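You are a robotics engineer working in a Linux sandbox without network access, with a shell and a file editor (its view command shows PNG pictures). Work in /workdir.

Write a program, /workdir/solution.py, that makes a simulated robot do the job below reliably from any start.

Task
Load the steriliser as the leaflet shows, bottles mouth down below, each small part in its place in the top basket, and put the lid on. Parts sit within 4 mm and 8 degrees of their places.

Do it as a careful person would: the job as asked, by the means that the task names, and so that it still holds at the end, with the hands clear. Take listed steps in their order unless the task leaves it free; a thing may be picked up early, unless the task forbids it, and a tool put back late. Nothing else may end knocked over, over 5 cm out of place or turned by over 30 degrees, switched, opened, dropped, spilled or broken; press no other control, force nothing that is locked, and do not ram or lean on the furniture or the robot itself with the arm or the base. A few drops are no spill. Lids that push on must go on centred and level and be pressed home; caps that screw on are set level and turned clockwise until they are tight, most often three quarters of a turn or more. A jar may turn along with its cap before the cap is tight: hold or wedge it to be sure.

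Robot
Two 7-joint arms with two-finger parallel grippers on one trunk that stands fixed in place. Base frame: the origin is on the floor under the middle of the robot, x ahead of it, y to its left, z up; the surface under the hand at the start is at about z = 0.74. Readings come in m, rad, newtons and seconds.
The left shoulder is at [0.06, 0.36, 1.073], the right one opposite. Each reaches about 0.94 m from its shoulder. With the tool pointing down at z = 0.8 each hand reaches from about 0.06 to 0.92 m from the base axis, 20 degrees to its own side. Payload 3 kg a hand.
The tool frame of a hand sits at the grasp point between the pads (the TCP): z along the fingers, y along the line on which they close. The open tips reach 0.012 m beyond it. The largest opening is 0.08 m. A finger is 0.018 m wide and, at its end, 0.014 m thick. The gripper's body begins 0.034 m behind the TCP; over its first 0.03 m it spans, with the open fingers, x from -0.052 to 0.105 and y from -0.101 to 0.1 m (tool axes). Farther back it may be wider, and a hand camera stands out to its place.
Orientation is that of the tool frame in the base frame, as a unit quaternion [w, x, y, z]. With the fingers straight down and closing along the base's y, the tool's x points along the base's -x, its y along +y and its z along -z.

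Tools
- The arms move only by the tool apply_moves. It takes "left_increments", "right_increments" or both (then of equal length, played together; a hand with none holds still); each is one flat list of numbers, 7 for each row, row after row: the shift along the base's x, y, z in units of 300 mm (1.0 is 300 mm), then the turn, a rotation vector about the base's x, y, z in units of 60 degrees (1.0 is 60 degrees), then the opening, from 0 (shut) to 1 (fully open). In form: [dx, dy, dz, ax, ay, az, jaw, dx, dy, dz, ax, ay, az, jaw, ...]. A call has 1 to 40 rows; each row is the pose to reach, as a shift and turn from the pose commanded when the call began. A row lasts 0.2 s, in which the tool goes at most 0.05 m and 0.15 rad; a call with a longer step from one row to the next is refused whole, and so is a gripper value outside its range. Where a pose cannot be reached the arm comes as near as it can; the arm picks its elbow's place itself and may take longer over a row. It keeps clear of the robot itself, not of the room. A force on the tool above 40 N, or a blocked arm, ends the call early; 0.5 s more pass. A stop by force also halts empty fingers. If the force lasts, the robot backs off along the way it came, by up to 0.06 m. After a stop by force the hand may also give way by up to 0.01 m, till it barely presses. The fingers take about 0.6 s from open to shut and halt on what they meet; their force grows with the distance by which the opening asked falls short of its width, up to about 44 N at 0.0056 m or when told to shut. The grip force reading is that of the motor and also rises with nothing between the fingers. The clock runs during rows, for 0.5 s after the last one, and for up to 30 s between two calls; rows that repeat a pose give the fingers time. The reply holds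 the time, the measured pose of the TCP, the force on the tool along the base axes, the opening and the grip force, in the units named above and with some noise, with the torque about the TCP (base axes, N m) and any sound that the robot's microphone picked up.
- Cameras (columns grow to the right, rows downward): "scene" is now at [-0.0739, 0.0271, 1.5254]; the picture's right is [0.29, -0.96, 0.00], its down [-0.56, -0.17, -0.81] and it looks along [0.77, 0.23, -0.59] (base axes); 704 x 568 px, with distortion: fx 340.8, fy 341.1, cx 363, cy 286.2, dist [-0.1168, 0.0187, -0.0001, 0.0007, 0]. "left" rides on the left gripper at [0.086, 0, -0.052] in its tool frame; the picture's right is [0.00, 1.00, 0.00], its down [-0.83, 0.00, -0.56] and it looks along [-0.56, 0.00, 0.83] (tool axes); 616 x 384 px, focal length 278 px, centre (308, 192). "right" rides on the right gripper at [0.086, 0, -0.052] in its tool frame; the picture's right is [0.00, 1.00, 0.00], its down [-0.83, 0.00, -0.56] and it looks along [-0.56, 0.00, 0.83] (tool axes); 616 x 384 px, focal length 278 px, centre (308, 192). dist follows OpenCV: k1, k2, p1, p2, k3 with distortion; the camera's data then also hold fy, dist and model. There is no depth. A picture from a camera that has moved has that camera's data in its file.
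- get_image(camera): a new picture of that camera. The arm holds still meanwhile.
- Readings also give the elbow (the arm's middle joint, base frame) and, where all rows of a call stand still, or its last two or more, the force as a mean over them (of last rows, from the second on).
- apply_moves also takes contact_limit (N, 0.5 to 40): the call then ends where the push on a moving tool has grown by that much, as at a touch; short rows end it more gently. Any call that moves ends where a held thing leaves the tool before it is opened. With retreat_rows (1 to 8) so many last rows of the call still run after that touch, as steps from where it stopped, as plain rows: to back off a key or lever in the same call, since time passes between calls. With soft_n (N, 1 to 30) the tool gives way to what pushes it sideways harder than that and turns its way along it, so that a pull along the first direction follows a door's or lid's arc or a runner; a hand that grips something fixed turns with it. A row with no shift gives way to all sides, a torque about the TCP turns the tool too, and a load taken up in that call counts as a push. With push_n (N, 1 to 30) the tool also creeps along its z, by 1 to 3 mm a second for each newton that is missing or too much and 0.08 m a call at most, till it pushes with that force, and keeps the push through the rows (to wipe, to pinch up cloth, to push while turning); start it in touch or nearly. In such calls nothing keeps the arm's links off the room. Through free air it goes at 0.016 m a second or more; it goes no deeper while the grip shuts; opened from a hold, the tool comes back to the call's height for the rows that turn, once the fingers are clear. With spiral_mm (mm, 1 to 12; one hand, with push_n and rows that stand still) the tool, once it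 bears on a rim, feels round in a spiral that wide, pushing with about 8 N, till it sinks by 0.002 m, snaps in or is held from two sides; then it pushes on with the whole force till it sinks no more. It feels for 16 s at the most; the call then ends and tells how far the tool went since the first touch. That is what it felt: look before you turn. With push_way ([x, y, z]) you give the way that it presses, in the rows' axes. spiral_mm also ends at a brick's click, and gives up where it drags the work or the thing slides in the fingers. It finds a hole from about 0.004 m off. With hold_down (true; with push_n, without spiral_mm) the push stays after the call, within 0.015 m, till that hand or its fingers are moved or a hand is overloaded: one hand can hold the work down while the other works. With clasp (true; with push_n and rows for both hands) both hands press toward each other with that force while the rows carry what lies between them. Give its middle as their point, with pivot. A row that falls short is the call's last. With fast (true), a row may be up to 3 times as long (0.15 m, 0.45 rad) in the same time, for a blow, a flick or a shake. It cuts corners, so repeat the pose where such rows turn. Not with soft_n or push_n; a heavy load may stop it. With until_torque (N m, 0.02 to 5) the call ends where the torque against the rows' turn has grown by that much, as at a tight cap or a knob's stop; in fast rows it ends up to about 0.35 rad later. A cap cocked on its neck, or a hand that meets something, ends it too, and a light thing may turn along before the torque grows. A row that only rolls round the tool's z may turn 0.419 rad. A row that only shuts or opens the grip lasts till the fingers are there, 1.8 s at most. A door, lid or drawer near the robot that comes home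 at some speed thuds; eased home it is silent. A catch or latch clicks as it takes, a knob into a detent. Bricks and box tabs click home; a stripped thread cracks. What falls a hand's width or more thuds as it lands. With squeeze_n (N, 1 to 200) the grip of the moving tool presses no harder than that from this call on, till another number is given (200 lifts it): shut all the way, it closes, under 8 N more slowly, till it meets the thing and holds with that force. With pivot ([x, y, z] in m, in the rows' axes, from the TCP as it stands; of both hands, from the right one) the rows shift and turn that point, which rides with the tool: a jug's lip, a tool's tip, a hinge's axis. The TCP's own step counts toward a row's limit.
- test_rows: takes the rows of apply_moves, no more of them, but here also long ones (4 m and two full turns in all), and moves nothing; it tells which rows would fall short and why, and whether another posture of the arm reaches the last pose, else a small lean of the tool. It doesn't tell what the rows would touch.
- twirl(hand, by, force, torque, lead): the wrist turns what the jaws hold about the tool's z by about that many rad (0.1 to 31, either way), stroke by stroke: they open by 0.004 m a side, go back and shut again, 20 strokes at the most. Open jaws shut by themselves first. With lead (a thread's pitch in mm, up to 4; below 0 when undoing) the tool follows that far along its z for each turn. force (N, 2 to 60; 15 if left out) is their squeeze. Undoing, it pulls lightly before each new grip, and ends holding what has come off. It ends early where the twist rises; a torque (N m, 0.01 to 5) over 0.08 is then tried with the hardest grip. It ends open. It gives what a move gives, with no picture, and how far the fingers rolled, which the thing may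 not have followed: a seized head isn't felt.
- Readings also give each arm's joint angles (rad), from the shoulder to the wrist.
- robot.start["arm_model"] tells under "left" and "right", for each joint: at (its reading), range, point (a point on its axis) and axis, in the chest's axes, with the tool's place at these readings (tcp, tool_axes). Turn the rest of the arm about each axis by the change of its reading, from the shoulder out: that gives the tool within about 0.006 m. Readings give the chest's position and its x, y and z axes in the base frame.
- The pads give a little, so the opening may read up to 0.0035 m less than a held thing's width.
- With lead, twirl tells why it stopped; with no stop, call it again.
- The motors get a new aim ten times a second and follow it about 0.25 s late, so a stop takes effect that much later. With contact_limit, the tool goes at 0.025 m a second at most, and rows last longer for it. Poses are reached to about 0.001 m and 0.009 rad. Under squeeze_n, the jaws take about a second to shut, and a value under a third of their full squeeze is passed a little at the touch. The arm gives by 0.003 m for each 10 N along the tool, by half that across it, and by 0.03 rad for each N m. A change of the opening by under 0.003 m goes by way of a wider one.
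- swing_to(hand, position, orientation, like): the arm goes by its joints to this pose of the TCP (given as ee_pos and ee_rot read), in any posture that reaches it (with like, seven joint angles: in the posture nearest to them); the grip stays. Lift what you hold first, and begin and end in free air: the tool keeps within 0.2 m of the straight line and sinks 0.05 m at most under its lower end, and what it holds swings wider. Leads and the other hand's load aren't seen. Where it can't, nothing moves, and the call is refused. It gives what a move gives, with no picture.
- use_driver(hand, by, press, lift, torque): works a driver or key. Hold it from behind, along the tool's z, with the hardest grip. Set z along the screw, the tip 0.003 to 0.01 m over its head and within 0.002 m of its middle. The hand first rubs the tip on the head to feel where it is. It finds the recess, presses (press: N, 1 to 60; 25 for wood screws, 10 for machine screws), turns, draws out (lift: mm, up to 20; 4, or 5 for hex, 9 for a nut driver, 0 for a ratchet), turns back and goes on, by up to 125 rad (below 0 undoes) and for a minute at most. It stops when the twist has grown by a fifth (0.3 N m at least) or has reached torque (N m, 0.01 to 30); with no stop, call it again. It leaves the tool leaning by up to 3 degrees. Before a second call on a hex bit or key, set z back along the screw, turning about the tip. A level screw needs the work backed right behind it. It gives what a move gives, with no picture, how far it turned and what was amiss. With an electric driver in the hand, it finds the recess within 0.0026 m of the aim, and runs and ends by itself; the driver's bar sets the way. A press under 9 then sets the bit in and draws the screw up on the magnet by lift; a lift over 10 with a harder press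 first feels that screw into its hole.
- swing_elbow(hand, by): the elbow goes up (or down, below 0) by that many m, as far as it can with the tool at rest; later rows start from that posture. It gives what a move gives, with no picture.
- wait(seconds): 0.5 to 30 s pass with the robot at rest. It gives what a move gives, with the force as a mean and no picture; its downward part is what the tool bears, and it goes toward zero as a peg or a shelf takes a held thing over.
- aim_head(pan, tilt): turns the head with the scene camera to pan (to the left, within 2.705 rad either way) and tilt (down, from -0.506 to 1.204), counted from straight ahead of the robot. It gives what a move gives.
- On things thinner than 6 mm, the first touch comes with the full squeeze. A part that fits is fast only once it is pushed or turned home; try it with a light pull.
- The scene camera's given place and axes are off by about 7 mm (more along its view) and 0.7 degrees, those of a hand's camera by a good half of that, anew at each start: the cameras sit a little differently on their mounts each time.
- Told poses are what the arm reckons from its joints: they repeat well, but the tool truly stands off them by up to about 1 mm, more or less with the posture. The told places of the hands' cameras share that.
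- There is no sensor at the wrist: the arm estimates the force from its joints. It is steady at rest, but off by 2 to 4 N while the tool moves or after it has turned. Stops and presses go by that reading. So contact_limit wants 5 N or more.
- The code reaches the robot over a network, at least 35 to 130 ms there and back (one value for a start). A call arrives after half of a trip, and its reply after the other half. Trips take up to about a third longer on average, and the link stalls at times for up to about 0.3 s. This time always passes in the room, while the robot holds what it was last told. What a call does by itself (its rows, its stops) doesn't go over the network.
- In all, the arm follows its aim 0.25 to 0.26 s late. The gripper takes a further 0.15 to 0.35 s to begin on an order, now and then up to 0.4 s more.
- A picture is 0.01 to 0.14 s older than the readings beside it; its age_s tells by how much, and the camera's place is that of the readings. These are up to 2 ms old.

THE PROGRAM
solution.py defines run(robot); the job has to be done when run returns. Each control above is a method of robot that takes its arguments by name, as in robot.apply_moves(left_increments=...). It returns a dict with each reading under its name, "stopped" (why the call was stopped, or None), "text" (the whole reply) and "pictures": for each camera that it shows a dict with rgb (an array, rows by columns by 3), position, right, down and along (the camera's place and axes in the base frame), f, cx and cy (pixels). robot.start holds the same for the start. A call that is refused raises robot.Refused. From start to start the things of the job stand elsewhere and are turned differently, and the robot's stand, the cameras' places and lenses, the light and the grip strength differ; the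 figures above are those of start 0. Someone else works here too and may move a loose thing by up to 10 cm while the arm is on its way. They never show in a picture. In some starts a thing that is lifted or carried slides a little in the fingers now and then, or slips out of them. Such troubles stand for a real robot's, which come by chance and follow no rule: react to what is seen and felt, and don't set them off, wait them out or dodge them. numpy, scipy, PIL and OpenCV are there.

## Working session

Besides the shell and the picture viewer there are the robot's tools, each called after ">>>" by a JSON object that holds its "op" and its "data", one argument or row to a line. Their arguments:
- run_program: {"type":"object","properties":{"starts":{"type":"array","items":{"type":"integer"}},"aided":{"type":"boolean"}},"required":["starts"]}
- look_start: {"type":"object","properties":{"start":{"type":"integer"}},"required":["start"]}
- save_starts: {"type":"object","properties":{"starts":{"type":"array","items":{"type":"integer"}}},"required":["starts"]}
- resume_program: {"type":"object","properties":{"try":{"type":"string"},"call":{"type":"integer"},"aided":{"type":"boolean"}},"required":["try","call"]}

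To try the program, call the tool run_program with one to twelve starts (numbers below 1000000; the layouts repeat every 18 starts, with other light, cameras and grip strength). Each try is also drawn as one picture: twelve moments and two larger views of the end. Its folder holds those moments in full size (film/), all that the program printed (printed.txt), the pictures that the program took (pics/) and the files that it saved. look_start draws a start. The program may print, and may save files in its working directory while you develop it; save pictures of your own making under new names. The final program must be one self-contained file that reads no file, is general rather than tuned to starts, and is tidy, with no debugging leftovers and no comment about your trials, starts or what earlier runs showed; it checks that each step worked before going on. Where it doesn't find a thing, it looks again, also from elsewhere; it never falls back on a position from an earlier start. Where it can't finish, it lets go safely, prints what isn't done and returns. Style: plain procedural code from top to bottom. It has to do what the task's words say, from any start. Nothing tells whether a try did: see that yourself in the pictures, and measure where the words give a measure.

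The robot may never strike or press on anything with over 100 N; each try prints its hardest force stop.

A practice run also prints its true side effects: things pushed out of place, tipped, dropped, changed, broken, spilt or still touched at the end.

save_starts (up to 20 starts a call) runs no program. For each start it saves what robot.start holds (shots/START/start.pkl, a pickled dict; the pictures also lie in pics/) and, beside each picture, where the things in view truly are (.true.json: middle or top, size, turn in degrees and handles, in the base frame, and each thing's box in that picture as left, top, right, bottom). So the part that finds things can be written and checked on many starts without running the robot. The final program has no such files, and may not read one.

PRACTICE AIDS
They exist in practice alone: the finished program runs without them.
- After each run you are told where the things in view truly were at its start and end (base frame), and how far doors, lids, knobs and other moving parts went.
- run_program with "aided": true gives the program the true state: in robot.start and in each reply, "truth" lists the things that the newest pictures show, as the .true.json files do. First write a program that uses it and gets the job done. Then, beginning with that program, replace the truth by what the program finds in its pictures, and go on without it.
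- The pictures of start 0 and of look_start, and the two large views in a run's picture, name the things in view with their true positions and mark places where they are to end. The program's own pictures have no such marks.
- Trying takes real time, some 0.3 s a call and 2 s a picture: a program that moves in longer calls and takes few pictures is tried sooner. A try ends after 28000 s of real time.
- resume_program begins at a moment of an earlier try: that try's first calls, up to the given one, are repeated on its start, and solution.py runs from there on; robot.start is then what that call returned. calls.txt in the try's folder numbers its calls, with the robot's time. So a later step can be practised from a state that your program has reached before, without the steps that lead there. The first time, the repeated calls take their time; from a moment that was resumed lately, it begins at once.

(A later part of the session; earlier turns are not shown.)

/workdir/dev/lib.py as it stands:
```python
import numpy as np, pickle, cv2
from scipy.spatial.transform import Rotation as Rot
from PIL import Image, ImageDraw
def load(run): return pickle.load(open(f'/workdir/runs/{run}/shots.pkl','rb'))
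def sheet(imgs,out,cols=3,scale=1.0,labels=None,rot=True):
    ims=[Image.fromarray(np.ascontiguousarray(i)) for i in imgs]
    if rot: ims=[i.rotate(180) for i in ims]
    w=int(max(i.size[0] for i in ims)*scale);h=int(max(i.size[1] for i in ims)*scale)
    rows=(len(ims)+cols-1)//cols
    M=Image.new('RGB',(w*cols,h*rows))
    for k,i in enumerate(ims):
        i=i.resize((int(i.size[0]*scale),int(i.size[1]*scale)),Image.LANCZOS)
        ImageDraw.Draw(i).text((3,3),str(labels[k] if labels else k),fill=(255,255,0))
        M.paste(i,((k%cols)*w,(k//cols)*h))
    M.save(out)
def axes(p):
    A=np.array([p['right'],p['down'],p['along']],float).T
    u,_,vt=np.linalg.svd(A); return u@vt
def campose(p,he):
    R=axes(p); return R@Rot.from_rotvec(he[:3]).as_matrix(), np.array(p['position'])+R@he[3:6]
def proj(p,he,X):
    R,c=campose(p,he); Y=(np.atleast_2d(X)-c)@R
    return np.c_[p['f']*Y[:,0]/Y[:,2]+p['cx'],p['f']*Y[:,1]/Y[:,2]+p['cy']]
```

```bash
cd /workdir && cat src/e_job.py src/z_dev.py
```

```text
# ------------------------------------------------------------------------------------------------------- survey

REST = {'left': np.array([540.0, 450, 1070, 0, 5]), 'right': np.array([540.0, -170, 1070, 0, 5])}


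def known(job, kind):
    return [thing for thing in job.things if thing.kind == kind]


def views(job, hand, plan):
    """The pictures of those (target, yaw) pairs that the hand can get to."""
    pictures = [view(job, hand, np.array(target, float), yaw) for target, yaw in plan]
    return [picture for picture in pictures if picture is not None]


def find_large(job, kind, pictures, centre, half=300):
    """Looks for the mat, the base, the basket or the lid flat on the table."""
    starts = [new_thing(kind, (*centre, TABLE) + shift, turn('z', yaw))
              for shift in grid(half - 100, 200) for yaw in range(-180, 0, 6)]
    score, thing = max((best_shift(start, pictures, grid(104, 8), 5) for start in starts), key=lambda found: found[0])
    print(kind, 'search %.2f' % score, thing.pos.round(), round(heading(thing)))
    return thing if score > 0.35 else None


def find_leaflet(job, pictures):
    base = known(job, 'base')[0]
    starts = [new_thing('leaflet', (850, base.pos[1], TABLE + 3), turn('xz', (61, yaw))) for yaw in range(-105, -74, 3)]
    found = [(match(start, pictures, [visible_edges(job, start, p) for p in pictures], grid(120, 6), 5), start)
             for start in starts]
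    scores, thing = max(found, key=lambda pair: pair[0].max())
    thing.pos += grid(120, 6)[scores.argmax()]
    print('leaflet %.2f' % scores.max(), thing.pos.round(), round(heading(thing)))
    return thing


def find_parts(job, kind, pictures, starts, shifts, count):
    """Adds up to `count` parts that show in the pictures near the starting poses."""
    found = sorted((best_shift(start, pictures, shifts, 2.5) for start in starts), key=lambda pair: -pair[0])
    parts = []
    for score, part in found[:6 * count]:
        if len(parts) == count or score < 0.25:
            break
        if all(np.linalg.norm(part.pos - other.pos) > 28 for other in job.things if other.kind in PARTS):
            fit(job, [part], pictures, ON_TABLE)
            good = agreement(job, part, pictures)
            print(kind, '%.2f %.2f %d' % (score, *good), part.pos.round(1))
            if good[0] > 0.35:
                parts.append(part)
                job.things.append(part)
    return parts


def survey(job):
    """Finds all things, and from the same pictures how each camera sits on its hand."""
    pictures = {}
    for hand in ('left', 'right'):
        move(job, hand, [raised(job.pose[hand], max(0, 1050 - job.pose[hand][2])), REST[hand]], WIDEST)
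        pictures[hand] = [photograph(job, hand)]
    for kind, hand, centre in (('mat', 'right', (680, -280)), ('base', 'right', (680, 0)),
                               ('basket', 'left', (680, 400)), ('lid', 'left', (760, 400))):
        thing = find_large(job, kind, pictures[hand], centre)
        if thing is None:
            raise GiveUp(f'the {kind} was not found')
        job.things.append(thing)
    mat, base, basket, lid = job.things
    job.sill_end = mat.pos[1] + 200

    pictures['left'] += views(job, 'left', [(basket.pos, 50), (basket.pos, -170), (base.pos + 80 * UP, -70),
                                            ((lid.pos + basket.pos) / 2, -10)])
    travel(job, 'left', REST['left'])
    pictures['right'] += views(job, 'right', [(base.pos + 80 * UP, 30), (mat.pos, -60), (mat.pos, 70), (mat.pos, 180)])
    for hand, things in (('left', [basket, base]), ('right', [mat, base])):
        fit(job, things, pictures[hand], ON_TABLE, (12, 8, 5), calibrate=True)
        fit(job, things, pictures[hand], ON_TABLE, calibrate=True)
        print(hand, job.mount[hand].round(2), base.pos.round(1), round(heading(base), 2))
    fit(job, [lid], pictures['left'], ON_TABLE, (10, 6, 4, 2))
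    job.things.append(find_leaflet(job, pictures['left'] + pictures['right']))

    parts = []
    for kind in ('ring', 'teat', 'soother', 'bottle', 'hood'):
        starts = [new_thing(kind, mat.pos + shift + (4.7 if kind == 'soother' else 4) * UP, mat.rot) for shift in grid(150, 50)]
        parts += find_parts(job, kind, pictures['right'], starts, grid(25, 2.5), PARTS[kind])
    fit(job, parts + [base], pictures['right'], ON_TABLE, calibrate=True)
    print(job.mount['right'].round(2), base.pos.round(1), round(heading(base), 2))


# ------------------------------------------------------------------------------------------------ picking, placing

# For each kind: what it goes on, and where its foot belongs in that thing's frame.
SEATS = {
    'bottle': ('base', [(u, v, 45.5) for u, v in mirrored(72, 40)]),
    'basket': ('base', [(0, 0, 149)]),
    'ring': ('basket', [(u, v, 3.6) for u, v in mirrored(52, 0) + mirrored(0, 56)]),
    'teat': ('basket', [(u, v, 3.6) for u, v in mirrored(52, 56)]),
    'soother': ('basket', [(u, v, 1.4) for u, v in mirrored(104, 0)]),
    'hood': ('basket', [(u, v, 3.6) for u, v in mirrored(104, 56)]),
    'lid': ('basket', [(0, 0, 24)]),
}

# width: between the pads. play: room on each side before they shut. squeeze: newtons.
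# tips: heights on the thing that the fingertips may come down to, the surest first. drop: how far it may be let fall.
GRIPS = {kind: SimpleNamespace(width=width, play=play, squeeze=squeeze, tips=tips, drop=drop)
         for kind, width, play, squeeze, tips, drop in (
             ('bottle', 48, 5, 25, (78, 85), 0), ('basket', 19, 9, 25, (34,), 0), ('ring', 42, 4, 20, (4, 7), 0),
             ('teat', 23, 4, 15, (4.5, 7), 0), ('soother', 15.5, 5, 20, (31,), 0), ('hood', 39, 4, 20, (19, 23, 26), 3),
             ('lid', 34, 8, 40, (42,), 0))}
TURNED_TO_FIT = ('basket', 'soother', 'lid')
YAWS, TILTS = np.arange(-240.0, 241, 10), np.arange(-40.0, 46, 5)


def top(thing):
    return thing.pos[2] + (SKINS[thing.kind][::5] @ thing.rot[2]).max()


def lean(thing):
    return np.degrees(np.arccos(np.clip(thing.rot[2, 2], -1, 1)))


def seats(job, kind):
    """The places for this kind, as (the thing that has them, the spot in its frame)."""
    owner = known(job, SEATS[kind][0])[0]
    return [(owner, np.array(spot, float)) for spot in SEATS[kind][1]]


def seat_pos(seat):
    return seat[0].pos + seat[0].rot @ seat[1]


def seated(thing, seat):
    middle = SKINS[thing.kind][:, 2].max() / 2
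    offset = thing.pos + middle * thing.rot[:, 2] - seat_pos(seat) - middle * UP
    large = thing.kind not in PARTS
    return (thing.hand is None and np.linalg.norm(offset) < 3.3 and lean(thing) < (1.2 if large else 6)
            and not (large and abs(wrap(heading(thing) - heading(seat[0]), 180)) > 2))


def grip_height(tip, tilt):
    """The height on the thing that comes between the pads, with the fingertips' lowest corner at `tip`."""
    return tip + 5.5 * np.cos(np.radians(tilt)) + 9 * abs(np.sin(np.radians(tilt)))


def grasp_poses(foot, tip, yaws, tilts):
    """Poses of a hand that holds an upright thing standing at `foot`."""
    poses = np.c_[np.zeros((len(yaws), 3)), yaws, tilts]
    poses[:, :3] = foot + grip_height(tip, tilts)[:, None] * UP - 6 * tool_axes(poses)[..., 2]
    return poses


def pose_costs(job, hand, poses, rise, opening, maps):
    """What each pose costs in nearness to other things and to the arm's limits; infinite if it cannot be used."""
    costs = np.full(len(poses), np.inf)
    usable = np.flatnonzero(strain(hand, poses) >= 0)
    for height in (0, rise):
        usable = usable[attainable(job, hand, raised(poses[usable], height))] if len(usable) else usable
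    points = hand_points(opening)
    for heights, cost, gap in zip(maps, (30, 10, 0), (0.5, 1.5, 2.5)):
        if len(usable):
            usable = usable[gaps(hand, poses[usable], points, heights) > gap]
            costs[usable] = cost
    return costs + np.clip(25 - strain(hand, poses), 0, 25) + 0.5 * abs(poses[:, 4]) + 0.2 * np.maximum(-poses[:, 4], 0)


def clearance_maps(job, thing):
    return [height_map(job, margin, [thing]) for margin in (2, 4, 8)]


def rise_over(thing, tip):
    """How far above its grasp the hand waits, with the fingertips clear of the thing."""
    return top(thing) - thing.pos[2] - tip + 16


def rise_at(seat):
    """How far above its seat a thing waits, clear of the whole of what it goes into."""
    return top(seat[0]) + 12 - seat_pos(seat)[2]


def plan_transfer(job, hand, things, seat):
    """The cheapest way to take one of the things to the seat."""
    grip, plans = GRIPS[things[0].kind], []
    opening = grip.width + 2 * grip.play
    yaws, tilts = (axis.ravel() for axis in np.meshgrid(YAWS, TILTS))
    shape = (len(TILTS), len(YAWS))
    seat_maps = clearance_maps(job, None)
    thing_maps = [clearance_maps(job, thing) for thing in things]
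    for rank, tip in enumerate(grip.tips):
        put_costs = None
        for thing, maps in zip(things, thing_maps):
            picks = grasp_poses(thing.pos, tip, yaws, tilts)
            pick_costs = pose_costs(job, hand, picks, rise_over(thing, tip), opening, maps).reshape(shape)
            offset = wrap(heading(seat[0]) - heading(thing), 180) if thing.kind in TURNED_TO_FIT else 0
            if put_costs is None or offset:
                puts = grasp_poses(seat_pos(seat) + grip.drop * UP, tip, yaws + offset, tilts)
                put_costs = pose_costs(job, hand, puts, rise_at(seat), opening, seat_maps).reshape(shape)
            change = abs(YAWS[:, None] - YAWS)
            turning = 0.1 * change + 0.05 * abs(YAWS[:, None] - job.pose[hand][3])
            if thing.kind in TURNED_TO_FIT:
                turning[change % 180 != 0] = np.inf
            total = pick_costs[:, :, None] + put_costs[:, None] + turning + 15 * rank
            t, a, b = np.unravel_index(total.argmin(), total.shape)
            plans.append(SimpleNamespace(cost=total.min(), thing=thing, tip=tip, yaw=YAWS[a], tilt=TILTS[t],
                                         put_yaw=YAWS[b] + offset))
    best = min(plans, key=lambda plan: plan.cost)
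    return best if np.isfinite(best.cost) else None


def track(job, thing, pictures, half=12, freedom=STANDING):
    """Refits a thing near where it is believed to be. Tells whether it shows there."""
    before = thing.pos, thing.rot
    edges = [visible_edges(job, thing, picture) for picture in pictures]
    shifts = grid(half, 2)
    scores = match(thing, pictures, edges, shifts, 2) - 0.004 * np.linalg.norm(shifts, axis=1)
    relocate(job, thing, thing.pos + shifts[scores.argmax()], thing.rot)
    fit(job, [thing], pictures, freedom, (6, 4, 2.5, 2))
    score, count = agreement(job, thing, pictures)
    print('   track', thing.kind, '%.2f %d' % (score, count), (thing.pos - before[0]).round(1), 'lean %.1f' % lean(thing),
          'turn %.1f' % (heading(thing) - np.degrees(np.arctan2(before[1][1, 0], before[1][0, 0]))))
    if score < 0.3:
        relocate(job, thing, *before)
    return score >= 0.3


def take_hold(job, hand, thing):
    pos, axes = job.tool[hand]
    job.held[hand], thing.hand, thing.on = (thing, (thing.pos - pos) @ axes, axes.T @ thing.rot), hand, None


def pick(job, hand, plan):
    thing, grip = plan.thing, GRIPS[plan.thing.kind]
    rise = rise_over(thing, plan.tip)

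    def grasp():
        return grasp_poses(thing.pos, plan.tip, np.array([plan.yaw]), np.array([plan.tilt]))[0]

    if not travel(job, hand, raised(grasp(), rise), grip.width + 2 * grip.play):
        raise GiveUp(f'no way to the {thing.kind}')
    if not track(job, thing, [photograph(job, hand)]):
        raise GiveUp(f'the {thing.kind} is gone')
    if not move(job, hand, [raised(grasp(), rise), grasp()], contact_limit=8):
        print('   touched', job.pose[hand][2] - grasp()[2])
    set_jaws(job, hand, 0, squeeze_n=grip.squeeze)
    print('   width', job.width[hand])
    if abs(job.width[hand] - grip.width) > 5:
        raise GiveUp(f'missed the {thing.kind}')
    pos, axes = job.tool[hand]
    relocate(job, thing, thing.pos + axes[:, 1] * ((pos - thing.pos) @ axes[:, 1]), thing.rot)
    take_hold(job, hand, thing)


def put_pose(job, hand, seat, yaw):
    """The pose, at about this yaw, in which the hand holds its thing upright on the seat."""
    thing, offset, rot = job.held[hand]
    pose = np.r_[0, 0, 0, yaw, np.degrees(np.arctan2(rot[0, 2], -rot[2, 2]))]
    if thing.kind in TURNED_TO_FIT:
        long_side = tool_axes(pose) @ rot[:, 0]
        pose[3] += wrap(heading(seat[0]) - np.degrees(np.arctan2(long_side[1], long_side[0])), 180)
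    pose[:3] = seat_pos(seat) - tool_axes(pose) @ offset
    return pose


def put(job, hand, seat, yaw):
    thing, grip, rise = job.held[hand][0], GRIPS[job.held[hand][0].kind], rise_at(seat)
    if not travel(job, hand, raised(put_pose(job, hand, seat, yaw), rise)):
        raise GiveUp(f'no way to the place of the {thing.kind}')
    picture = photograph(job, hand)
    before = job.held[hand][1:]
    fit(job, [thing], [picture], IN_FINGERS, (10, 6, 4, 2.5, 2), frame=job.tool[hand])
    take_hold(job, hand, thing)
    print('   in hand %.2f %d' % agreement(job, thing, [picture]), (job.held[hand][1] - before[0]).round(1),
          Rotation.from_matrix(job.held[hand][2] @ before[1].T).as_rotvec(degrees=True).round(1))
    if thing.kind not in PARTS:
        picture = view(job, 'right', seat_pos(seat), 75, 400, 50)
    track(job, seat[0], [picture], freedom=ON_TABLE)
    pose = put_pose(job, hand, seat, yaw)
    done = move(job, hand, [raised(pose, rise), raised(pose, grip.drop or -3)], contact_limit=6 if thing.kind in PARTS else 10)
    print('   down', done, (job.tool[hand][0] - pose[:3]).round(1))
    set_jaws(job, hand, grip.width + 2 * grip.play + 10 * (thing.kind not in PARTS))
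    job.held[hand], thing.hand, thing.on = None, None, seat[0]
    relocate(job, thing, np.r_[thing.pos[:2], seat_pos(seat)[2]], thing.rot)
    move(job, hand, [raised(job.pose[hand], 50)])
    track(job, thing, [photograph(job, hand)], 6, LOOSE)
    print('   off', (thing.pos - seat_pos(seat)).round(1), seated(thing, seat))
    relocate(job, thing, seat_pos(seat), thing.rot)


def load(job, kind, hand):
    things = known(job, kind)
    for seat in sorted(seats(job, kind), key=lambda seat: -np.linalg.norm(seat_pos(seat) - SHOULDERS[hand])):
        plan = plan_transfer(job, hand, things, seat)
        if plan is None:
            raise GiveUp(f'no grasp for a {kind}')
        print(kind, plan.thing.pos.round(), seat[1], 'cost %.0f tip %g yaw %g>%.0f tilt %g' % (plan.cost, plan.tip, plan.yaw, plan.put_yaw, plan.tilt))
        things = [thing for thing in things if thing is not plan.thing]
        try:
            pick(job, hand, plan)
            put(job, hand, seat, plan.put_yaw)
        except GiveUp as reason:
            print('TROUBLE', reason, job.width[hand])
            photograph(job, hand)
            if job.held[hand] is not None:
                job.held[hand][0].hand, job.held[hand] = None, None
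            job.things = [thing for thing in job.things if thing is not plan.thing or kind not in PARTS]
            travel(job, hand, raised(job.pose[hand], 60), WIDEST)
            views(job, hand, [(plan.thing.pos * (1, 1, 0) + 760 * UP, 0), (plan.thing.pos * (1, 1, 0) + 760 * UP, 70)])
            if kind not in PARTS:
                raise


def begin(robot):
    job = SimpleNamespace(robot=robot, things=[], sill_end=-np.inf, tool={}, width={}, commanded={},
                          held=dict.fromkeys(SHOULDERS), jaw=dict.fromkeys(SHOULDERS, WIDEST),
                          pose={hand: np.zeros(5) for hand in SHOULDERS},
                          mount={hand: np.zeros(6) for hand in SHOULDERS},
                          cast={hand: colour_cast(robot.start['pictures'][hand]['rgb']) for hand in SHOULDERS})
    take_readings(job, robot.start)
    for hand in SHOULDERS:
        adopt_reading(job, hand)
    return job


def run(robot):
    job = begin(robot)
    try:
        survey(job)
        for kind in SEATS:
            hand, other = ('right', 'left') if kind in PARTS else ('left', 'right')
            if kind in ('basket', 'ring', 'lid'):
                travel(job, other, REST[other])
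            load(job, kind, hand)
        for hand in SHOULDERS:
            travel(job, hand, REST[hand])
    except GiveUp as reason:
        print('Not done:', reason)


_run = run
def run(robot):
    import pickle, traceback, time
    log = []
    class Rec:
        start = robot.start
        Refused = robot.Refused
        def __getattr__(self, name):
            def call(**kw):
                r = getattr(robot, name)(**kw)
                slim = dict(r)
                if r.get('pictures'):
                    slim['pictures'] = {c: {**p, 'rgb': cv2.imencode('.png', p['rgb'])[1]} for c, p in r['pictures'].items()}
                log.append((name, kw, slim))
                extra = [l for l in r.get('text', '').split('\n') if not l.startswith(('stops so far', 'left_', 'right_', 'chest', 'head', 'time_s', 'left joints', 'right joints'))] if name == 'apply_moves' else []
                extra = [l for l in extra if 'changed by as much as was asked' not in l]
                if extra: print('  #%d' % len(log), r.get('time_s'), ' | '.join(extra)[:260])
                return r
            return call
    try:
        _run(Rec())
    except Exception:
        print(traceback.format_exc()[-900:])
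    pickle.dump((robot.start, log), open('log.pkl', 'wb'))
    print('calls', len(log), 'time', [r['time_s'] for n, k, r in log if 'time_s' in r][-1:], 'cpu %.0f' % time.process_time())
    print(' ' * 2600)
```

```bash
cd /workdir && ls runs/007_start0 && cat dev/mod.py dev/replay.py dev/fake.py && for s in 5 2; do echo == $s; grep -v '^ *$' runs/007_start$s/printed.txt | cut -c1-220; done
```

```text
calls.txt
film
film.png
log.pkl
pics
printed.txt
solution.py
import sys,glob,types,time,pickle
sys.path.insert(0,'/workdir/dev')
from lib import sheet, load as loadrun
src=''.join(open(f).read() for f in sorted(glob.glob('/workdir/src/[a-y]_*.py')))
open('/workdir/dev/built.py','w').write(src)
from built import *
import built
def mkjob(): return SimpleNamespace(things=[],mount={'left':np.zeros(6),'right':np.zeros(6)},cast={'left':np.zeros(2),'right':np.zeros(2)})
def topic(job,p):
    h=p['cam']; s=p['state']; q=s[h+'_ee_rot']
    pic=aim(job,new_picture(job,h,p,(1000*np.array(s[h+'_ee_pos']),Rotation.from_quat(q,scalar_first=True).as_matrix()),1000*s[h+'_grip_width']))
    return pic
def draw(job,pic,things=None,k=2,crop=False):
    im=cv2.resize(np.clip(pic.smooth*1.3,0,255).astype(np.uint8),None,fx=k,fy=k,interpolation=cv2.INTER_CUBIC)
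    fr=cv2.resize(pic.free.astype(np.uint8),None,fx=k,fy=k,interpolation=cv2.INTER_NEAREST); im[cv2.morphologyEx(fr,cv2.MORPH_GRADIENT,np.ones((2,2),np.uint8))>0]=(0,255,255)
    Q=[]
    for t in things or job.things:
        e=visible_edges(job,t,pic); q=project(pic,t.pos+e['point']@t.rot.T); Q.append(q)
        for s,b in zip(q,e['border']): cv2.circle(im,tuple(np.round(((s+.5)*k-.5)*16).astype(int).tolist()),14,(255,0,0) if b else (255,255,0),-1,cv2.LINE_AA,4)
    Q=np.concatenate(Q+[np.zeros((0,2))])
    if crop and len(Q):
        a=np.maximum(Q.min(0)-12,0).astype(int)*k; b=(Q.max(0)+12).astype(int)*k; im=im[a[1]:b[1],a[0]:b[0]]
    return im
def show(t): return '%s %s yaw %.2f tilt %.1f'%(t.kind,np.round(t.pos,1),heading(t),np.degrees(np.arccos(np.clip(t.rot[2,2],-1,1))))
def residuals(job,items,reach=2.5):
    """items: (thing,picture) -> table per (kind, colour, r, z)"""
    T={}
    for t,p in items:
        e=visible_edges(job,t,p)
        if not len(e): continue
        X=t.pos+e['point']@t.rot.T; q=project(p,X); d=project(p,X+0.1*e['across']@t.rot.T)-q; n=unit(d)
        off=edge_offsets(p,e,q,n,reach)/(np.linalg.norm(d,axis=1)*10)
        r=np.full(len(e),1e9)
        for s in SHAPES[t.kind]:
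            rr=np.linalg.norm(np.maximum(abs(e['point'][:,:2]-s.at)-s.core,0),axis=1); ok=(e['colour']==s.colour)&(rr<=s.nodes[:,0].max()+.1)&(rr>0.5); r=np.where(ok,rr,r)
        for i in range(len(e)):
            az=e['across'][i,2]; flank=abs(e['normal'][i]@unit((p.eye-X[i])@t.rot))<0.05 and abs(az)<0.6
            z=e['point'][i,2]
            key=(t.kind,str(e['colour'][i]),'side' if flank else 'up' if az>0.25 else 'down' if az<-0.25 else 'lat',int(z//8*8+4) if flank else round(z,1),0 if flank else round(r[i]))
            T.setdefault(key,[]).append((off[i],az))
    for k in sorted(T):
        a=np.array(T[k]); o=a[np.isfinite(a[:,0]),0]
        if len(a)>25 and len(o)>5: print(*k,'n',len(a),'found %.2f med %.2f mad %.2f az %.2f'%(len(o)/len(a),np.median(o),np.median(abs(o-np.median(o))),a[:,1].mean()))
from mod import *
class End(Exception): pass
def getlog(run):
    d=glob.glob(f'/workdir/runs/{int(run):03d}_*')[0]; return pickle.load(open(d+'/log.pkl','rb'))
def unpack(r):
    r=dict(r)
    if r.get('pictures'): r['pictures']={c:{**p,'rgb':cv2.imdecode(p['rgb'],1)} for c,p in r['pictures'].items()}
    return r
class Player:
    Refused=KeyError
    def __init__(s,run,stop=None): s.start,s.log=getlog(run); s.i=0; s.stop=stop or len(s.log); s.last=None
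    def __getattr__(s,name):
        def call(**kw):
            if s.i>=s.stop or s.log[s.i][0]!=name: raise End(f'{s.i} {name}')
            s.i+=1; s.last=unpack(s.log[s.i-1][2]); return s.last
        return call
def pictures_of(run,job=None):
    """all pictures of a run with call number and truth"""
    pl=Player(run); job=job or begin(pl); out=[]
    for n,(name,kw,r) in enumerate(pl.log):
        if 'left_ee_pos' in r: take_readings(job,r)
        if name=='get_image':
            h=kw['camera']; out.append((n+1,h,r,job.tool[h],job.width[h]))
    def get(k):
        n,h,r,tool,w=out[k]; p=aim(job,new_picture(job,h,unpack(r)['pictures'][h],tool,w)); p.truth=r.get('truth'); p.n=n; return p
    return job,out,get
def play(run,stop=None,hook=None):
    pl=Player(run,stop); J=[]; b=built.begin; ph=built.photograph
    def begin2(r): J.append(b(r)); J[0].shots=[]; return J[0]
    def photo(job,hand):
        if hook and job.shots: hook(job,job.shots[-1])
        p=ph(job,hand); p.truth=pl.last.get('truth'); p.n=pl.i; job.shots.append(p); return p
    built.begin=begin2; built.photograph=photo
    try: built.run(pl)
    except End as e: print('end of log',e)
    except Exception: import traceback; traceback.print_exc()
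    built.begin=b; built.photograph=ph
    return J[0]
from mod import *
import json
class Fake:
    def __init__(s,st):
        s.start=st; s.p={h:np.array(st[h+'_ee_pos']) for h in SHOULDERS}; s.R={h:Rotation.from_quat(st[h+'_ee_rot'],scalar_first=True) for h in SHOULDERS}; s.w={h:.08 for h in SHOULDERS}; s.rows=0; s.calls=0; s.grip=0.04
    def apply_moves(s,**kw):
        for h in SHOULDERS:
            if h+'_increments' in kw:
                r=np.array(kw[h+'_increments']).reshape(-1,7); assert len(r)<=40; s.rows+=len(r); s.calls+=1
                P=np.r_[np.zeros((1,3)),r[:,:3]*.3]; Q=Rotation.from_rotvec(np.r_[np.zeros((1,3)),r[:,3:6]*np.pi/3])
                assert np.linalg.norm(np.diff(P,axis=0),axis=1).max()<.05 and (Q[1:]*Q[:-1].inv()).magnitude().max()<.15
                s.p[h]=s.p[h]+P[-1]; s.R[h]=Q[-1]*s.R[h]; s.w[h]=r[-1,6]*.08 or s.grip
        out={'stopped':None,'text':''}
        for h in SHOULDERS: out.update({h+'_ee_pos':s.p[h],h+'_ee_rot':s.R[h].as_quat(scalar_first=True),h+'_grip_width':s.w[h]})
        return out
def world0():
    I=turn('z',-90)
    T=[new_thing('mat',(699,-221,740),I),new_thing('base',(606,107.6,740),turn('z',-76.8)),new_thing('basket',(616,489.5,740),turn('z',-86)),new_thing('lid',(903.5,545.5,740),turn('z',-100)),new_thing('leaflet',(812,156,743),turn('xz',(61,-90)))]
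    return T+[new_thing(k,(x,-112-72*j,z),I) for k,x,z in (('bottle',828,744),('hood',764,744),('ring',700,744),('teat',636,744),('soother',572,745)) for j in range(PARTS[k])]
def dry(things,start=0):
    rb=Fake(pickle.load(open(f'/workdir/shots/{start}/start.pkl','rb')))
    def survey(job):
        job.things=things; job.sill_end=things[0].pos[1]+200
        for h in SHOULDERS: move(job,h,[REST[h]],80)
    built.survey=survey; built.photograph=lambda *a:None; built.track=lambda *a,**k:True; built.fit=lambda *a,**k:None; built.agreement=lambda *a:(1,100)
    pk=built.pick
    def pick(job,hand,plan): rb.grip=GRIPS[plan.thing.kind].width/1000; return pk(job,hand,plan)
    built.pick=pick; t0=time.time(); built.run(rb); built.pick=pk; print('rows',rb.rows,'calls',rb.calls,'cpu %.0f'%(time.time()-t0))
if __name__=='__main__': dry(world0())
== 5
mat search 0.79 [ 728. -272.  740.] -90
base search 0.71 [656.  72. 740.] -96
basket search 0.80 [648. 424. 740.] -90
lid search 0.74 [928. 512. 740.] -102
left [-2.95 -1.4   1.55 -0.02  0.09 -0.45] [660.3  75.8 740. ] -99.17
right [-1.06  0.52  3.12 -0.09  0.45  0.47] [660.   76.4 740. ] -99.14
leaflet 0.87 [850. 124. 743.] -93
ring 0.72 0.55 487 [ 726.1 -374.1  744. ]
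ring 0.67 0.49 497 [ 727.1 -301.9  744. ]
ring 0.64 0.46 592 [ 729.1 -158.4  744. ]
ring 0.60 0.42 586 [ 728.2 -230.   744. ]
teat 0.88 0.70 344 [ 662.7 -373.7  744. ]
teat 0.87 0.66 401 [ 664.5 -156.7  744. ]
teat 0.83 0.66 371 [ 663.4 -300.5  744. ]
teat 0.79 0.68 431 [ 663.9 -228.7  744. ]
soother 0.48 0.88 290 [ 600.2 -228.   744.7]
soother 0.48 0.89 219 [ 602.3 -156.8  744.7]
bottle 0.59 0.53 607 [ 854.4 -376.5  744. ]
bottle 0.57 0.50 787 [ 855.  -231.8  744. ]
bottle 0.56 0.53 892 [ 856.3 -160.2  744. ]
bottle 0.56 0.53 688 [ 854.5 -303.8  744. ]
hood 0.97 0.91 356 [ 790.4 -375.1  744. ]
hood 0.93 0.90 455 [ 792.9 -159.4  744. ]
hood 0.90 0.90 435 [ 792. -231.  744.]
hood 0.89 0.90 358 [ 791.1 -303.   744. ]
[-1.    1.61  1.82  0.01  0.27  0.48] [660.9  76.1 740. ] -99.08
bottle [ 854. -377.  744.] [-72.   40.   45.5] cost 26 tip 78 yaw 140>210 tilt 15
   track bottle 0.37 178 [ 0.5 -0.4  0. ] lean 0.1 turn -0.0
   width 46.9
   in hand 0.35 133 [-0.2 -0.1 -0.8] [ 0.3 -0.3  0.1]
   track base 0.91 370 [-0.1 -0.2  0. ] lean 0.0 turn -0.0
   down False [ 0.4 -0.4  1.2]
   track bottle 0.22 161 [-4.5 -0.7  0.1] lean 2.6 turn -0.0
   off [ 0.4 -0.4  0. ] True
bottle [ 855. -305.  744.] [-72.  -40.   45.5] cost 15 tip 78 yaw 140>140 tilt 10
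   track bottle 0.40 177 [ 0.3  0.2 -0. ] lean 0.1 turn -0.0
   width 47.1
   in hand 0.42 139 [ 0.  -0.3  0.4] [-0.1 -0.  -0. ]
   track base 0.89 269 [ 0.  -0.2  0. ] lean 0.0 turn 0.0
   down False [ 0.5 -0.2  0.4]
   track bottle 0.31 167 [-5.6  3.1 -0. ] lean 3.6 turn -0.1
   off [-5.1  2.9 -0. ] True
bottle [ 856. -233.  744.] [72.  40.  45.5] cost 18 tip 78 yaw 140>140 tilt 15
   track bottle 0.36 177 [ 0.7 -0.1  0.3] lean 0.2 turn -0.0
   width 46.9
   in hand 0.23 133 [-0.3 -0.5 -0.1] [ 0.2 -0.4  0.1]
   track base 0.87 433 [-0.1  0.1  0. ] lean 0.0 turn 0.1
   down False [0.6 0.8 0.7]
   track bottle 0.22 161 [-2.4  2.7  0.5] lean 2.4 turn -0.0
   off [0.3 1.  0. ] True
bottle [ 857. -161.  744.] [ 72.  -40.   45.5] cost 21 tip 78 yaw 180>170 tilt 15
   track bottle 0.41 177 [0.7 0.  0.1] lean 0.1 turn -0.0
   width 47.5
   in hand 0.40 132 [-0.4  0.3 -0.1] [-0.1 -0.2 -0. ]
   track base 0.91 185 [ 0.2 -0.2  0. ] lean 0.0 turn -0.1
   down False [-0.1  0.4  0.5]
   track bottle 0.32 161 [-4.9  0.5 -0.1] lean 2.9 turn 0.0
   off [-5.2  1.1 -0.1] True
basket [648. 419. 740.] [  0.   0. 149.] cost 0 tip 34 yaw 0>-9 tilt 0
   track basket 0.17 853 [  1.5 -12.7   0.3] lean 0.2 turn -0.3
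TROUBLE the basket is gone 36.900000000000006
Not done: the basket is gone
calls 72 time [184.3] cpu 32
== 2
mat search 0.72 [ 728. -264.  740.] -90
base search 0.74 [672. 120. 740.] -108
basket search 0.85 [656. 504. 740.] -96
lid search 0.72 [912. 520. 740.] -84
left [-4.15  6.05  1.38  0.33  0.01  0.24] [680.9 123.1 740. ] -106.86
right [ 0.41  0.62 -1.67 -0.57 -0.13  0.26] [680.7 121.5 740. ] -106.86
leaflet 0.85 [838. 121. 743.] -90
ring 0.77 0.55 493 [ 728.9 -374.9  744. ]
ring 0.67 0.48 478 [ 728.9 -303.1  744. ]
ring 0.64 0.48 592 [ 728.7 -158.8  744. ]
ring 0.61 0.46 562 [ 728.6 -230.8  744. ]
teat 0.93 0.77 331 [ 664.2 -374.1  744. ]
teat 0.90 0.72 351 [ 664.3 -302.6  744. ]
teat 0.90 0.75 406 [ 665.  -158.6  744. ]
teat 0.88 0.75 414 [ 664.3 -230.3  744. ]
soother 0.48 0.92 223 [ 600.6 -159.2  744.7]
soother 0.47 0.92 240 [ 600.5 -231.   744.7]
bottle 0.60 0.54 930 [ 857.1 -159.1  744. ]
bottle 0.59 0.51 705 [ 856.1 -303.1  744. ]
bottle 0.58 0.56 572 [ 856.6 -374.9  744. ]
bottle 0.57 0.54 711 [ 856.5 -231.2  744. ]
hood 0.97 0.92 339 [ 792.6 -375.   744. ]
hood 0.95 0.92 462 [ 792.3 -159.1  744. ]
hood 0.90 0.92 393 [ 792.8 -231.1  744. ]
hood 0.87 0.91 341 [ 792.7 -303.2  744. ]
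[ 1.45  1.45 -2.65 -0.43 -0.16  0.12] [679.9 122.3 740. ] -106.8
bottle [ 857. -302.  744.] [-72.   40.   45.5] cost 67 tip 85 yaw 140>220 tilt 30
   track bottle 0.43 159 [ 0.1 -0.2  0.5] lean 0.0 turn 0.0
   width 46.800000000000004
   in hand 0.22 139 [-0.4 -0.3 -0.2] [0.2 0.2 0.1]
   track base 0.86 248 [-0.1 -0.2  0. ] lean 0.0 turn 0.0
   down False [-0.1  0.6  0.9]
   track bottle 0.25 158 [-1.4 -0.7  0.9] lean 0.9 turn 0.0
   off [0.1 0.9 0. ] True
bottle [ 857. -374.  744.] [-72.  -40.   45.5] cost 30 tip 78 yaw 170>190 tilt 15
   track bottle 0.42 177 [ 0.4 -0.2  0. ] lean 0.1 turn -0.0
   width 46.800000000000004
   in hand 0.42 143 [-0.2  0.3 -0.3] [ 0.1 -0.6  0. ]
   track base 0.91 380 [ 0.4 -0.4  0. ] lean 0.0 turn -0.0
   down False [ 0.4 -0.3  0.8]
   track bottle 0.29 158 [-4.5  1.6 -0.5] lean 2.4 turn -0.0
   off [ 0.5 -0.2  0. ] True
bottle [ 857. -230.  744.] [72.  40.  45.5] cost 22 tip 78 yaw 140>140 tilt 15
   track bottle 0.30 176 [-1.5  2.5  0.2] lean 0.1 turn -0.0
   width 46.800000000000004
   in hand 0.24 131 [-1.9  0.9 -4.9] [-0.3 -8.4 -0.1]
   track base 0.90 428 [-0.3  0.1  0. ] lean 0.0 turn -0.1
   down False [0.6 0.4 6. ]
   track bottle 0.25 161 [-2.4 -2.4 -5.2] lean 2.4 turn -0.0
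   off [0.5 0.6 0. ] True
bottle [ 857. -158.  744.] [ 72.  -40.   45.5] cost 21 tip 78 yaw 180>170 tilt 15
   track bottle 0.41 177 [ 0.5 -0.1 -0.1] lean 0.1 turn -0.0
   width 47.6
   in hand 0.42 145 [-0.4  0.6 -0.2] [-0.2 -0.4 -0. ]
   track base 0.91 193 [ 0.2 -0.   0. ] lean 0.0 turn 0.0
   down False [-0.   0.2  0.6]
   track bottle 0.33 159 [-4.  -0.4  0.6] lean 2.4 turn 0.0
   off [-4.1 -0.1  0.6] True
basket [660. 498. 740.] [  0.   0. 149.] cost 0 tip 34 yaw 0>-11 tilt 0
   track basket 0.69 833 [ 0.1 -0.5 -0.2] lean 0.3 turn 0.0
   width 21.3
   in hand 0.68 657 [ 0.1 -0.3  0.3] [0.  0.1 0. ]
   track base 0.55 210 [-0.3  0.3  0. ] lean 0.0 turn -0.2
   down False [ 1.3 -0.   0.4]
   track basket 0.69 871 [-0.2 -0.2  0.4] lean 0.4 turn -0.1
   off [ 1.  -0.   0.4] True
ring [ 729. -303.  744.] [-52.    0.    3.6] cost 46 tip 4 yaw 20>60 tilt -15
   track ring 0.54 79 [-1.   0.2  0.2] lean 0.1 turn 0.0
   width 40.599999999999994
   in hand 0.64 53 [ 0.2 -0.1  0.1] [ 0.  -0.1 -0. ]
   track basket 0.65 545 [-0.3 -0.   0. ] lean 0.4 turn 0.1
   down False [-0.6 -0.5  0.7]
   track ring 0.51 70 [-0.2  1.8  0.3] lean 0.7 turn -0.0
   off [-0.7  1.5  0.3] True
ring [ 729. -230.  744.] [ 0.  56.   3.6] cost 32 tip 4 yaw 10>10 tilt -10
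   track ring 0.63 90 [-1.  -0.   0.3] lean 0.1 turn 0.0
   width 40.800000000000004
   in hand 0.59 49 [ 0.2 -0.  -0.5] [-0.  -0.9  0. ]
   track basket 0.64 541 [ 0.6 -0.3  0. ] lean 0.4 turn 0.4
   down False [0.7 0.5 1.8]
   track ring 0.81 94 [1.2 0.2 1.3] lean 1.6 turn -0.0
   off [2.  0.6 1.3] True
ring [ 729. -375.  744.] [  0.  -56.    3.6] cost 24 tip 4 yaw 130>140 tilt -5
   track ring 0.60 99 [ 0.7 -0.3  0.2] lean 0.1 turn -0.0
   width 40.800000000000004
   in hand 0.62 49 [ 0.4  0.5 -0.7] [ 0.2 -1.4 -0. ]
   track basket 0.63 557 [-0.9 -0.2  0. ] lean 0.4 turn -0.7
   down False [-0.1 -0.3  1.8]
   track ring 0.56 99 [-1.   0.7  1.3] lean 1.4 turn -0.0
   off [-1.1  0.5  1.3] True
ring [ 729. -158.  744.] [52.   0.   3.6] cost 13 tip 4 yaw 120>100 tilt 0
   track ring 0.78 106 [ 0.5 -0.5  0.2] lean 0.1 turn -0.0
   width 41.300000000000004
   in hand 0.85 49 [ 0.5  0.3 -0.9] [-0.2 -1.5  0. ]
   track basket 0.64 680 [0.3 1.8 0. ] lean 0.4 turn -0.2
   down False [ 0.5 -0.4  2.6]
   track ring 0.79 104 [-0.4  1.2  1.1] lean 1.1 turn -0.0
   off [0.1 0.8 1.1] True
Not done: no grasp for a teat
calls 117 time [271.2] cpu 36
```

```bash
cd /workdir && for s in 0; do echo == $s; grep -v '^ *$' runs/007_start$s/printed.txt | cut -c1-200 | sed -n '22,200p'; done
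```

```text
== 0
hood 0.97 0.95 368 [ 763.4 -328.2  744. ]
hood 0.94 0.89 451 [ 763.7 -112.6  744. ]
hood 0.91 0.89 433 [ 763.7 -184.6  744. ]
hood 0.88 0.92 355 [ 763.5 -256.4  744. ]
[ 3.62 -1.63  2.65 -0.13  0.2  -0.04] [605.2 107.5 740. ] -76.86
bottle [ 828. -328.  744.] [-72.   40.   45.5] cost 14 tip 78 yaw 50>50 tilt -5
   track bottle 0.56 181 [-0.8 -0.6  0.3] lean 0.0 turn -0.0
   width 47.0
   in hand 0.51 148 [-0.3 -0.1  0.7] [-0. -0.  0.]
   track base 0.89 234 [ 0.6 -0.9  0. ] lean 0.0 turn 0.0
   down False [-0.2 -0.5  1.6]
   track bottle 0.40 181 [0.2 0.4 0.4] lean 0.1 turn -0.0
   off [ 0.1 -0.1  0.4] True
bottle [ 828. -256.  744.] [72.  40.  45.5] cost 5 tip 78 yaw 50>50 tilt 0
   track bottle 0.50 179 [-0.6 -0.6  0.1] lean 0.0 turn 0.0
   width 47.0
   in hand 0.43 138 [-0.6 -0.5  0.3] [ 0.  -0.1 -0. ]
   track base 0.91 340 [-0.4  0.4  0. ] lean 0.0 turn 0.1
   down False [0.1 0.  0.3]
   track bottle 0.32 180 [-0.3  0.1  0.3] lean 0.0 turn 0.0
   off [-0.3  0.   0.3] True
bottle [ 828. -184.  744.] [-72.  -40.   45.5] cost 9 tip 78 yaw 30>30 tilt -5
   track bottle 0.56 178 [-0.7 -0.2  0.1] lean 0.1 turn 0.0
   width 47.5
   in hand 0.48 153 [ 1.1 -0.4  0.5] [-0.  1.  0.]
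   track base 0.82 348 [0.4 0.1 0. ] lean 0.0 turn -0.1
   down False [0.5 0.6 0.1]
   track bottle 0.30 122 [-0.1 -0.3  0. ] lean 0.1 turn 0.0
   off [0.6 0.4 0. ] True
bottle [ 828. -112.  744.] [ 72.  -40.   45.5] cost 17 tip 78 yaw 20>20 tilt -10
   track bottle 0.59 185 [-1.1 -0.2 -0. ] lean 0.0 turn 0.0
   width 47.0
   in hand 0.50 163 [-0.2 -0.1  0.4] [ 0. -0. -0.]
   track base 0.84 345 [-0.4 -0.1  0. ] lean 0.0 turn 0.0
   down False [-0.3  0.2  0.6]
   track bottle 0.32 92 [-1.6 -1.  -0.4] lean 2.2 turn 0.0
   off [-1.9 -0.8 -0.4] True
basket [616. 490. 740.] [  0.   0. 149.] cost 0 tip 34 yaw 0>10 tilt 0
   track basket 0.67 860 [-0.4 -0.  -0. ] lean 0.3 turn 0.1
   width 21.6
   in hand 0.65 676 [ 0.4 -1.7  0. ] [-0.   0.1  0.1]
   track base 0.58 285 [4.4 5.3 0. ] lean 0.0 turn 0.1
   down False [ 0.1 -0.5  7.2]
   track basket 0.40 902 [0.1 0.3 0.4] lean 2.0 turn -0.1
   off [ 0.5 -0.2  0.4] False
ring [ 700. -256.  744.] [ 0.  56.   3.6] cost 16 tip 4 yaw 40>40 tilt -10
   track ring 0.73 79 [-0.7 -0.5  0.2] lean 0.1 turn 0.0
   width 40.800000000000004
   in hand 0.48 51 [ 0.5  0.2 -0.7] [-0.2 -0.5  0. ]
   track basket 0.25 549 [-0.3  0.4  0. ] lean 2.0 turn 0.6
   down False [0.7 0.4 6.2]
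   track ring 0.41 90 [3.5 3.2 0.2] lean 2.2 turn 0.0
   off [3.6 3.3 0.2] False
ring [ 700. -184.  744.] [-52.    0.    3.6] cost 4 tip 4 yaw 130>130 tilt 0
   track ring 0.74 104 [ 0.8 -0.4 -0.1] lean 0.0 turn -0.0
   width 40.800000000000004
   in hand 0.64 48 [ 0.3  0.1 -0.7] [ 0.4 -1.1  0. ]
   track basket 0.28 537 [-2.5 -0.1  0. ] lean 2.0 turn 0.1
   down False [-0.4 -0.1  8.6]
   track ring 0.65 111 [-3.6  6.5  4.1] lean 8.7 turn 0.3
   off [-4.1  6.4  4.1] False
ring [ 700. -328.  744.] [52.   0.   3.6] cost 10 tip 4 yaw 130>130 tilt 0
   track ring 0.69 104 [ 0.6 -0.1  0.1] lean 0.1 turn -0.0
   width 40.800000000000004
   in hand 0.67 48 [ 0.2 -0.1 -0.6] [ 0.2 -1.3  0. ]
   track basket 0.40 624 [-0.8  0.3  0. ] lean 2.0 turn 0.3
   down False [-0.  -0.   5.7]
   track ring 0.57 97 [-3.3  2.6  0.7] lean 3.4 turn -0.0
   off [-3.3  2.5  0.7] False
ring [ 700. -112.  744.] [  0.  -56.    3.6] cost 23 tip 4 yaw 130>160 tilt 0
   track ring 0.72 105 [ 0.8 -0.6  0.2] lean 0.1 turn -0.0
   width 40.800000000000004
   in hand 0.75 50 [ 0.2  0.2 -0.6] [-0.1 -1.5 -0. ]
   track basket 0.32 586 [-0.   1.1  0. ] lean 2.0 turn -0.0
   down False [ 0.9 -0.1  6.5]
   track ring 0.74 97 [-4.   1.2  1.1] lean 2.8 turn -0.0
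   off [-4.3  0.8  1.1] False
teat [ 636. -256.  744.] [-52.   56.    3.6] cost 34 tip 4.5 yaw 60>60 tilt -5
   track teat 0.90 94 [ 0.1 -0.5 -0.4] lean 0.1 turn -0.0
   width 22.1
   in hand 0.86 36 [ 1.6  0.1 -0.7] [-0.3  4.3  0. ]
   track basket 0.25 479 [-0.7 11.7  0. ] lean 2.0 turn 0.7
   down False [ 0.  -0.2 10.3]
   track teat 0.76 92 [5.4 5.1 4.7] lean 6.2 turn 0.1
   off [4.3 4.7 4.7] False
teat [ 635. -184.  744.] [52.  56.   3.6] cost 14 tip 4.5 yaw -30>-30 tilt 0
   track teat 0.90 90 [-0.4  0.5  0.4] lean 0.1 turn 0.0
   width 22.4
   in hand 0.88 34 [ 0.9 -0.1  0.3] [-0.6  2.3  0. ]
   track basket 0.49 414 [ 0.8 -3.   0. ] lean 2.0 turn -0.6
   down False [-0.3  0.6  8.5]
   track teat 0.90 91 [1.1 0.3 5.9] lean 5.3 turn 0.1
   off [0.5 0.2 5.9] False
teat [ 636. -328.  744.] [-52.  -56.    3.6] cost 13 tip 4.5 yaw -40>-30 tilt 0
   track teat 0.91 91 [-0.3  0.6  0.1] lean 0.0 turn -0.0
   width 22.4
   in hand 0.86 35 [ 1.3  0.  -0. ] [-0.6  3.6 -0. ]
   track basket 0.39 571 [ 3.1 -2.1  0. ] lean 2.0 turn -0.5
   down False [-0.9  0.6 12. ]
   track teat 0.89 92 [-2.8  3.3  6.5] lean 5.5 turn 0.1
   off [-2.8  2.7  6.5] False
teat [ 635. -112.  744.] [ 52.  -56.    3.6] cost 17 tip 4.5 yaw 80>70 tilt 0
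   track teat 0.90 93 [ 0.3 -0.6  0.1] lean 0.0 turn 0.0
   width 22.4
   in hand 0.87 34 [ 0.6  0.3 -0. ] [-0.5  2.3 -0. ]
   track basket 0.47 458 [0.8 3.4 0. ] lean 2.0 turn 0.2
   down False [ 0.5 -1.1  7.8]
   track teat 0.84 91 [-2.4  0.3 -0.2] lean 4.9 turn 0.1
   off [-1.9 -0.8 -0.2] False
soother [ 571. -184.  745.] [-104.     0.     1.4] cost 7 tip 31 yaw 70>82 tilt -5
   track soother 0.89 73 [-0.2 -1.1  0.4] lean 0.0 turn -0.0
   width 15.4
   in hand 0.82 61 [-2.1 -0.   1. ] [ 0.2 -1.2 -0. ]
   track basket 0.41 407 [-2.4 12.6  0. ] lean 2.0 turn 0.6
   down False [0.1 0.8 7.9]
   track soother 0.86 68 [ 1.1 -2.2  8.8] lean 3.7 turn -0.1
   off [ 1.2 -1.5  8.8] False
soother [ 572. -112.  745.] [104.    0.    1.4] cost 0 tip 31 yaw 80>93 tilt 0
   track soother 0.89 71 [-0.1 -1.   0.8] lean 0.0 turn 0.0
   width 15.9
   in hand 0.81 57 [-2.5  0.4  1.6] [-0.2 -1.7  0. ]
   track basket 0.44 578 [-2.9 -9.4  0. ] lean 2.0 turn 0.9
   down False [-0.3 -2.3  5.9]
   track soother 0.64 71 [ 1.2 -3.2  4.2] lean 3.1 turn -0.0
   off [ 1.1 -4.3  4.2] False
hood [ 764. -328.  744.] [-104.    56.     3.6] cost 52 tip 23 yaw 50>50 tilt -15
   track hood 0.91 94 [-0.8 -0.2  0.5] lean 0.0 turn -0.0
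   width 37.8
  #181 409.2 heard: thud | stopped in row 14 (right hand): the held thing left the tool; the commanded pose is now the measured one
TROUBLE no way to the place of the hood 25.7
hood [ 764. -112.  744.] [104.   56.    3.6] cost 39 tip 23 yaw 150>150 tilt 10
   track hood 0.92 94 [ 0.3 -0.   0.5] lean 0.1 turn -0.0
   width 36.7
   in hand 0.81 70 [ 0.3  0.2 -0. ] [-0.1  1.4 -0. ]
   track basket 0.40 315 [-4.6  0.6  0. ] lean 2.0 turn -0.1
   down False [ 2.9 -4.9  6.1]
   track hood 0.91 81 [ 1.6 -1.2  2.9] lean 2.9 turn -0.0
   off [ 4.5 -6.2  2.9] False
hood [ 764. -184.  744.] [-104.   -56.     3.6] cost 34 tip 26 yaw 180>200 tilt 0
   track hood 0.92 94 [0.2 0.  0.3] lean 0.1 turn -0.0
   width 37.3
   in hand 0.81 73 [ 0.5  0.2 -0.9] [-0.2 -0.9  0. ]
   track basket 0.52 299 [ 2.3 -6.2  0. ] lean 2.0 turn 0.3
   down False [0.8 0.  9. ]
   track hood 0.92 94 [3.  1.  5.8] lean 2.9 turn 0.0
   off [3.8 1.  5.8] False
hood [ 764. -256.  744.] [104.  -56.    3.6] cost 37 tip 26 yaw 170>170 tilt 5
   track hood 0.92 94 [0.  0.1 0.6] lean 0.1 turn -0.0
   width 36.2
   in hand 0.78 74 [-0.   0.4  0.4] [-0.3  2.5 -0. ]
   track basket 0.50 363 [-0.4  2.5  0. ] lean 2.0 turn -0.1
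   down True [ 0.4 -0.1  4.7]
   track hood 0.92 94 [ 2.6 -0.9  2.7] lean 3.4 turn 0.0
   off [ 3.1 -1.   2.7] False
lid [905. 545. 740.] [ 0.  0. 24.] cost 50 tip 42 yaw -160>-135 tilt 35
   track lid 0.63 493 [-0.5  0.   0.8] lean 0.1 turn 0.5
   width 34.8
   in hand 0.73 407 [-0.4  0.6  0.5] [-0.5 -0.2 -0.1]
   track basket 0.27 608 [ 4.2 -1.9  0. ] lean 2.0 turn -0.7
   down False [-0.2 -0.4  9.5]
   track lid 0.48 480 [-2.2  1.  -0.6] lean 2.0 turn -0.1
   off [-2.4  0.9 -0.6] False
calls 234 time [528.0] cpu 49
```

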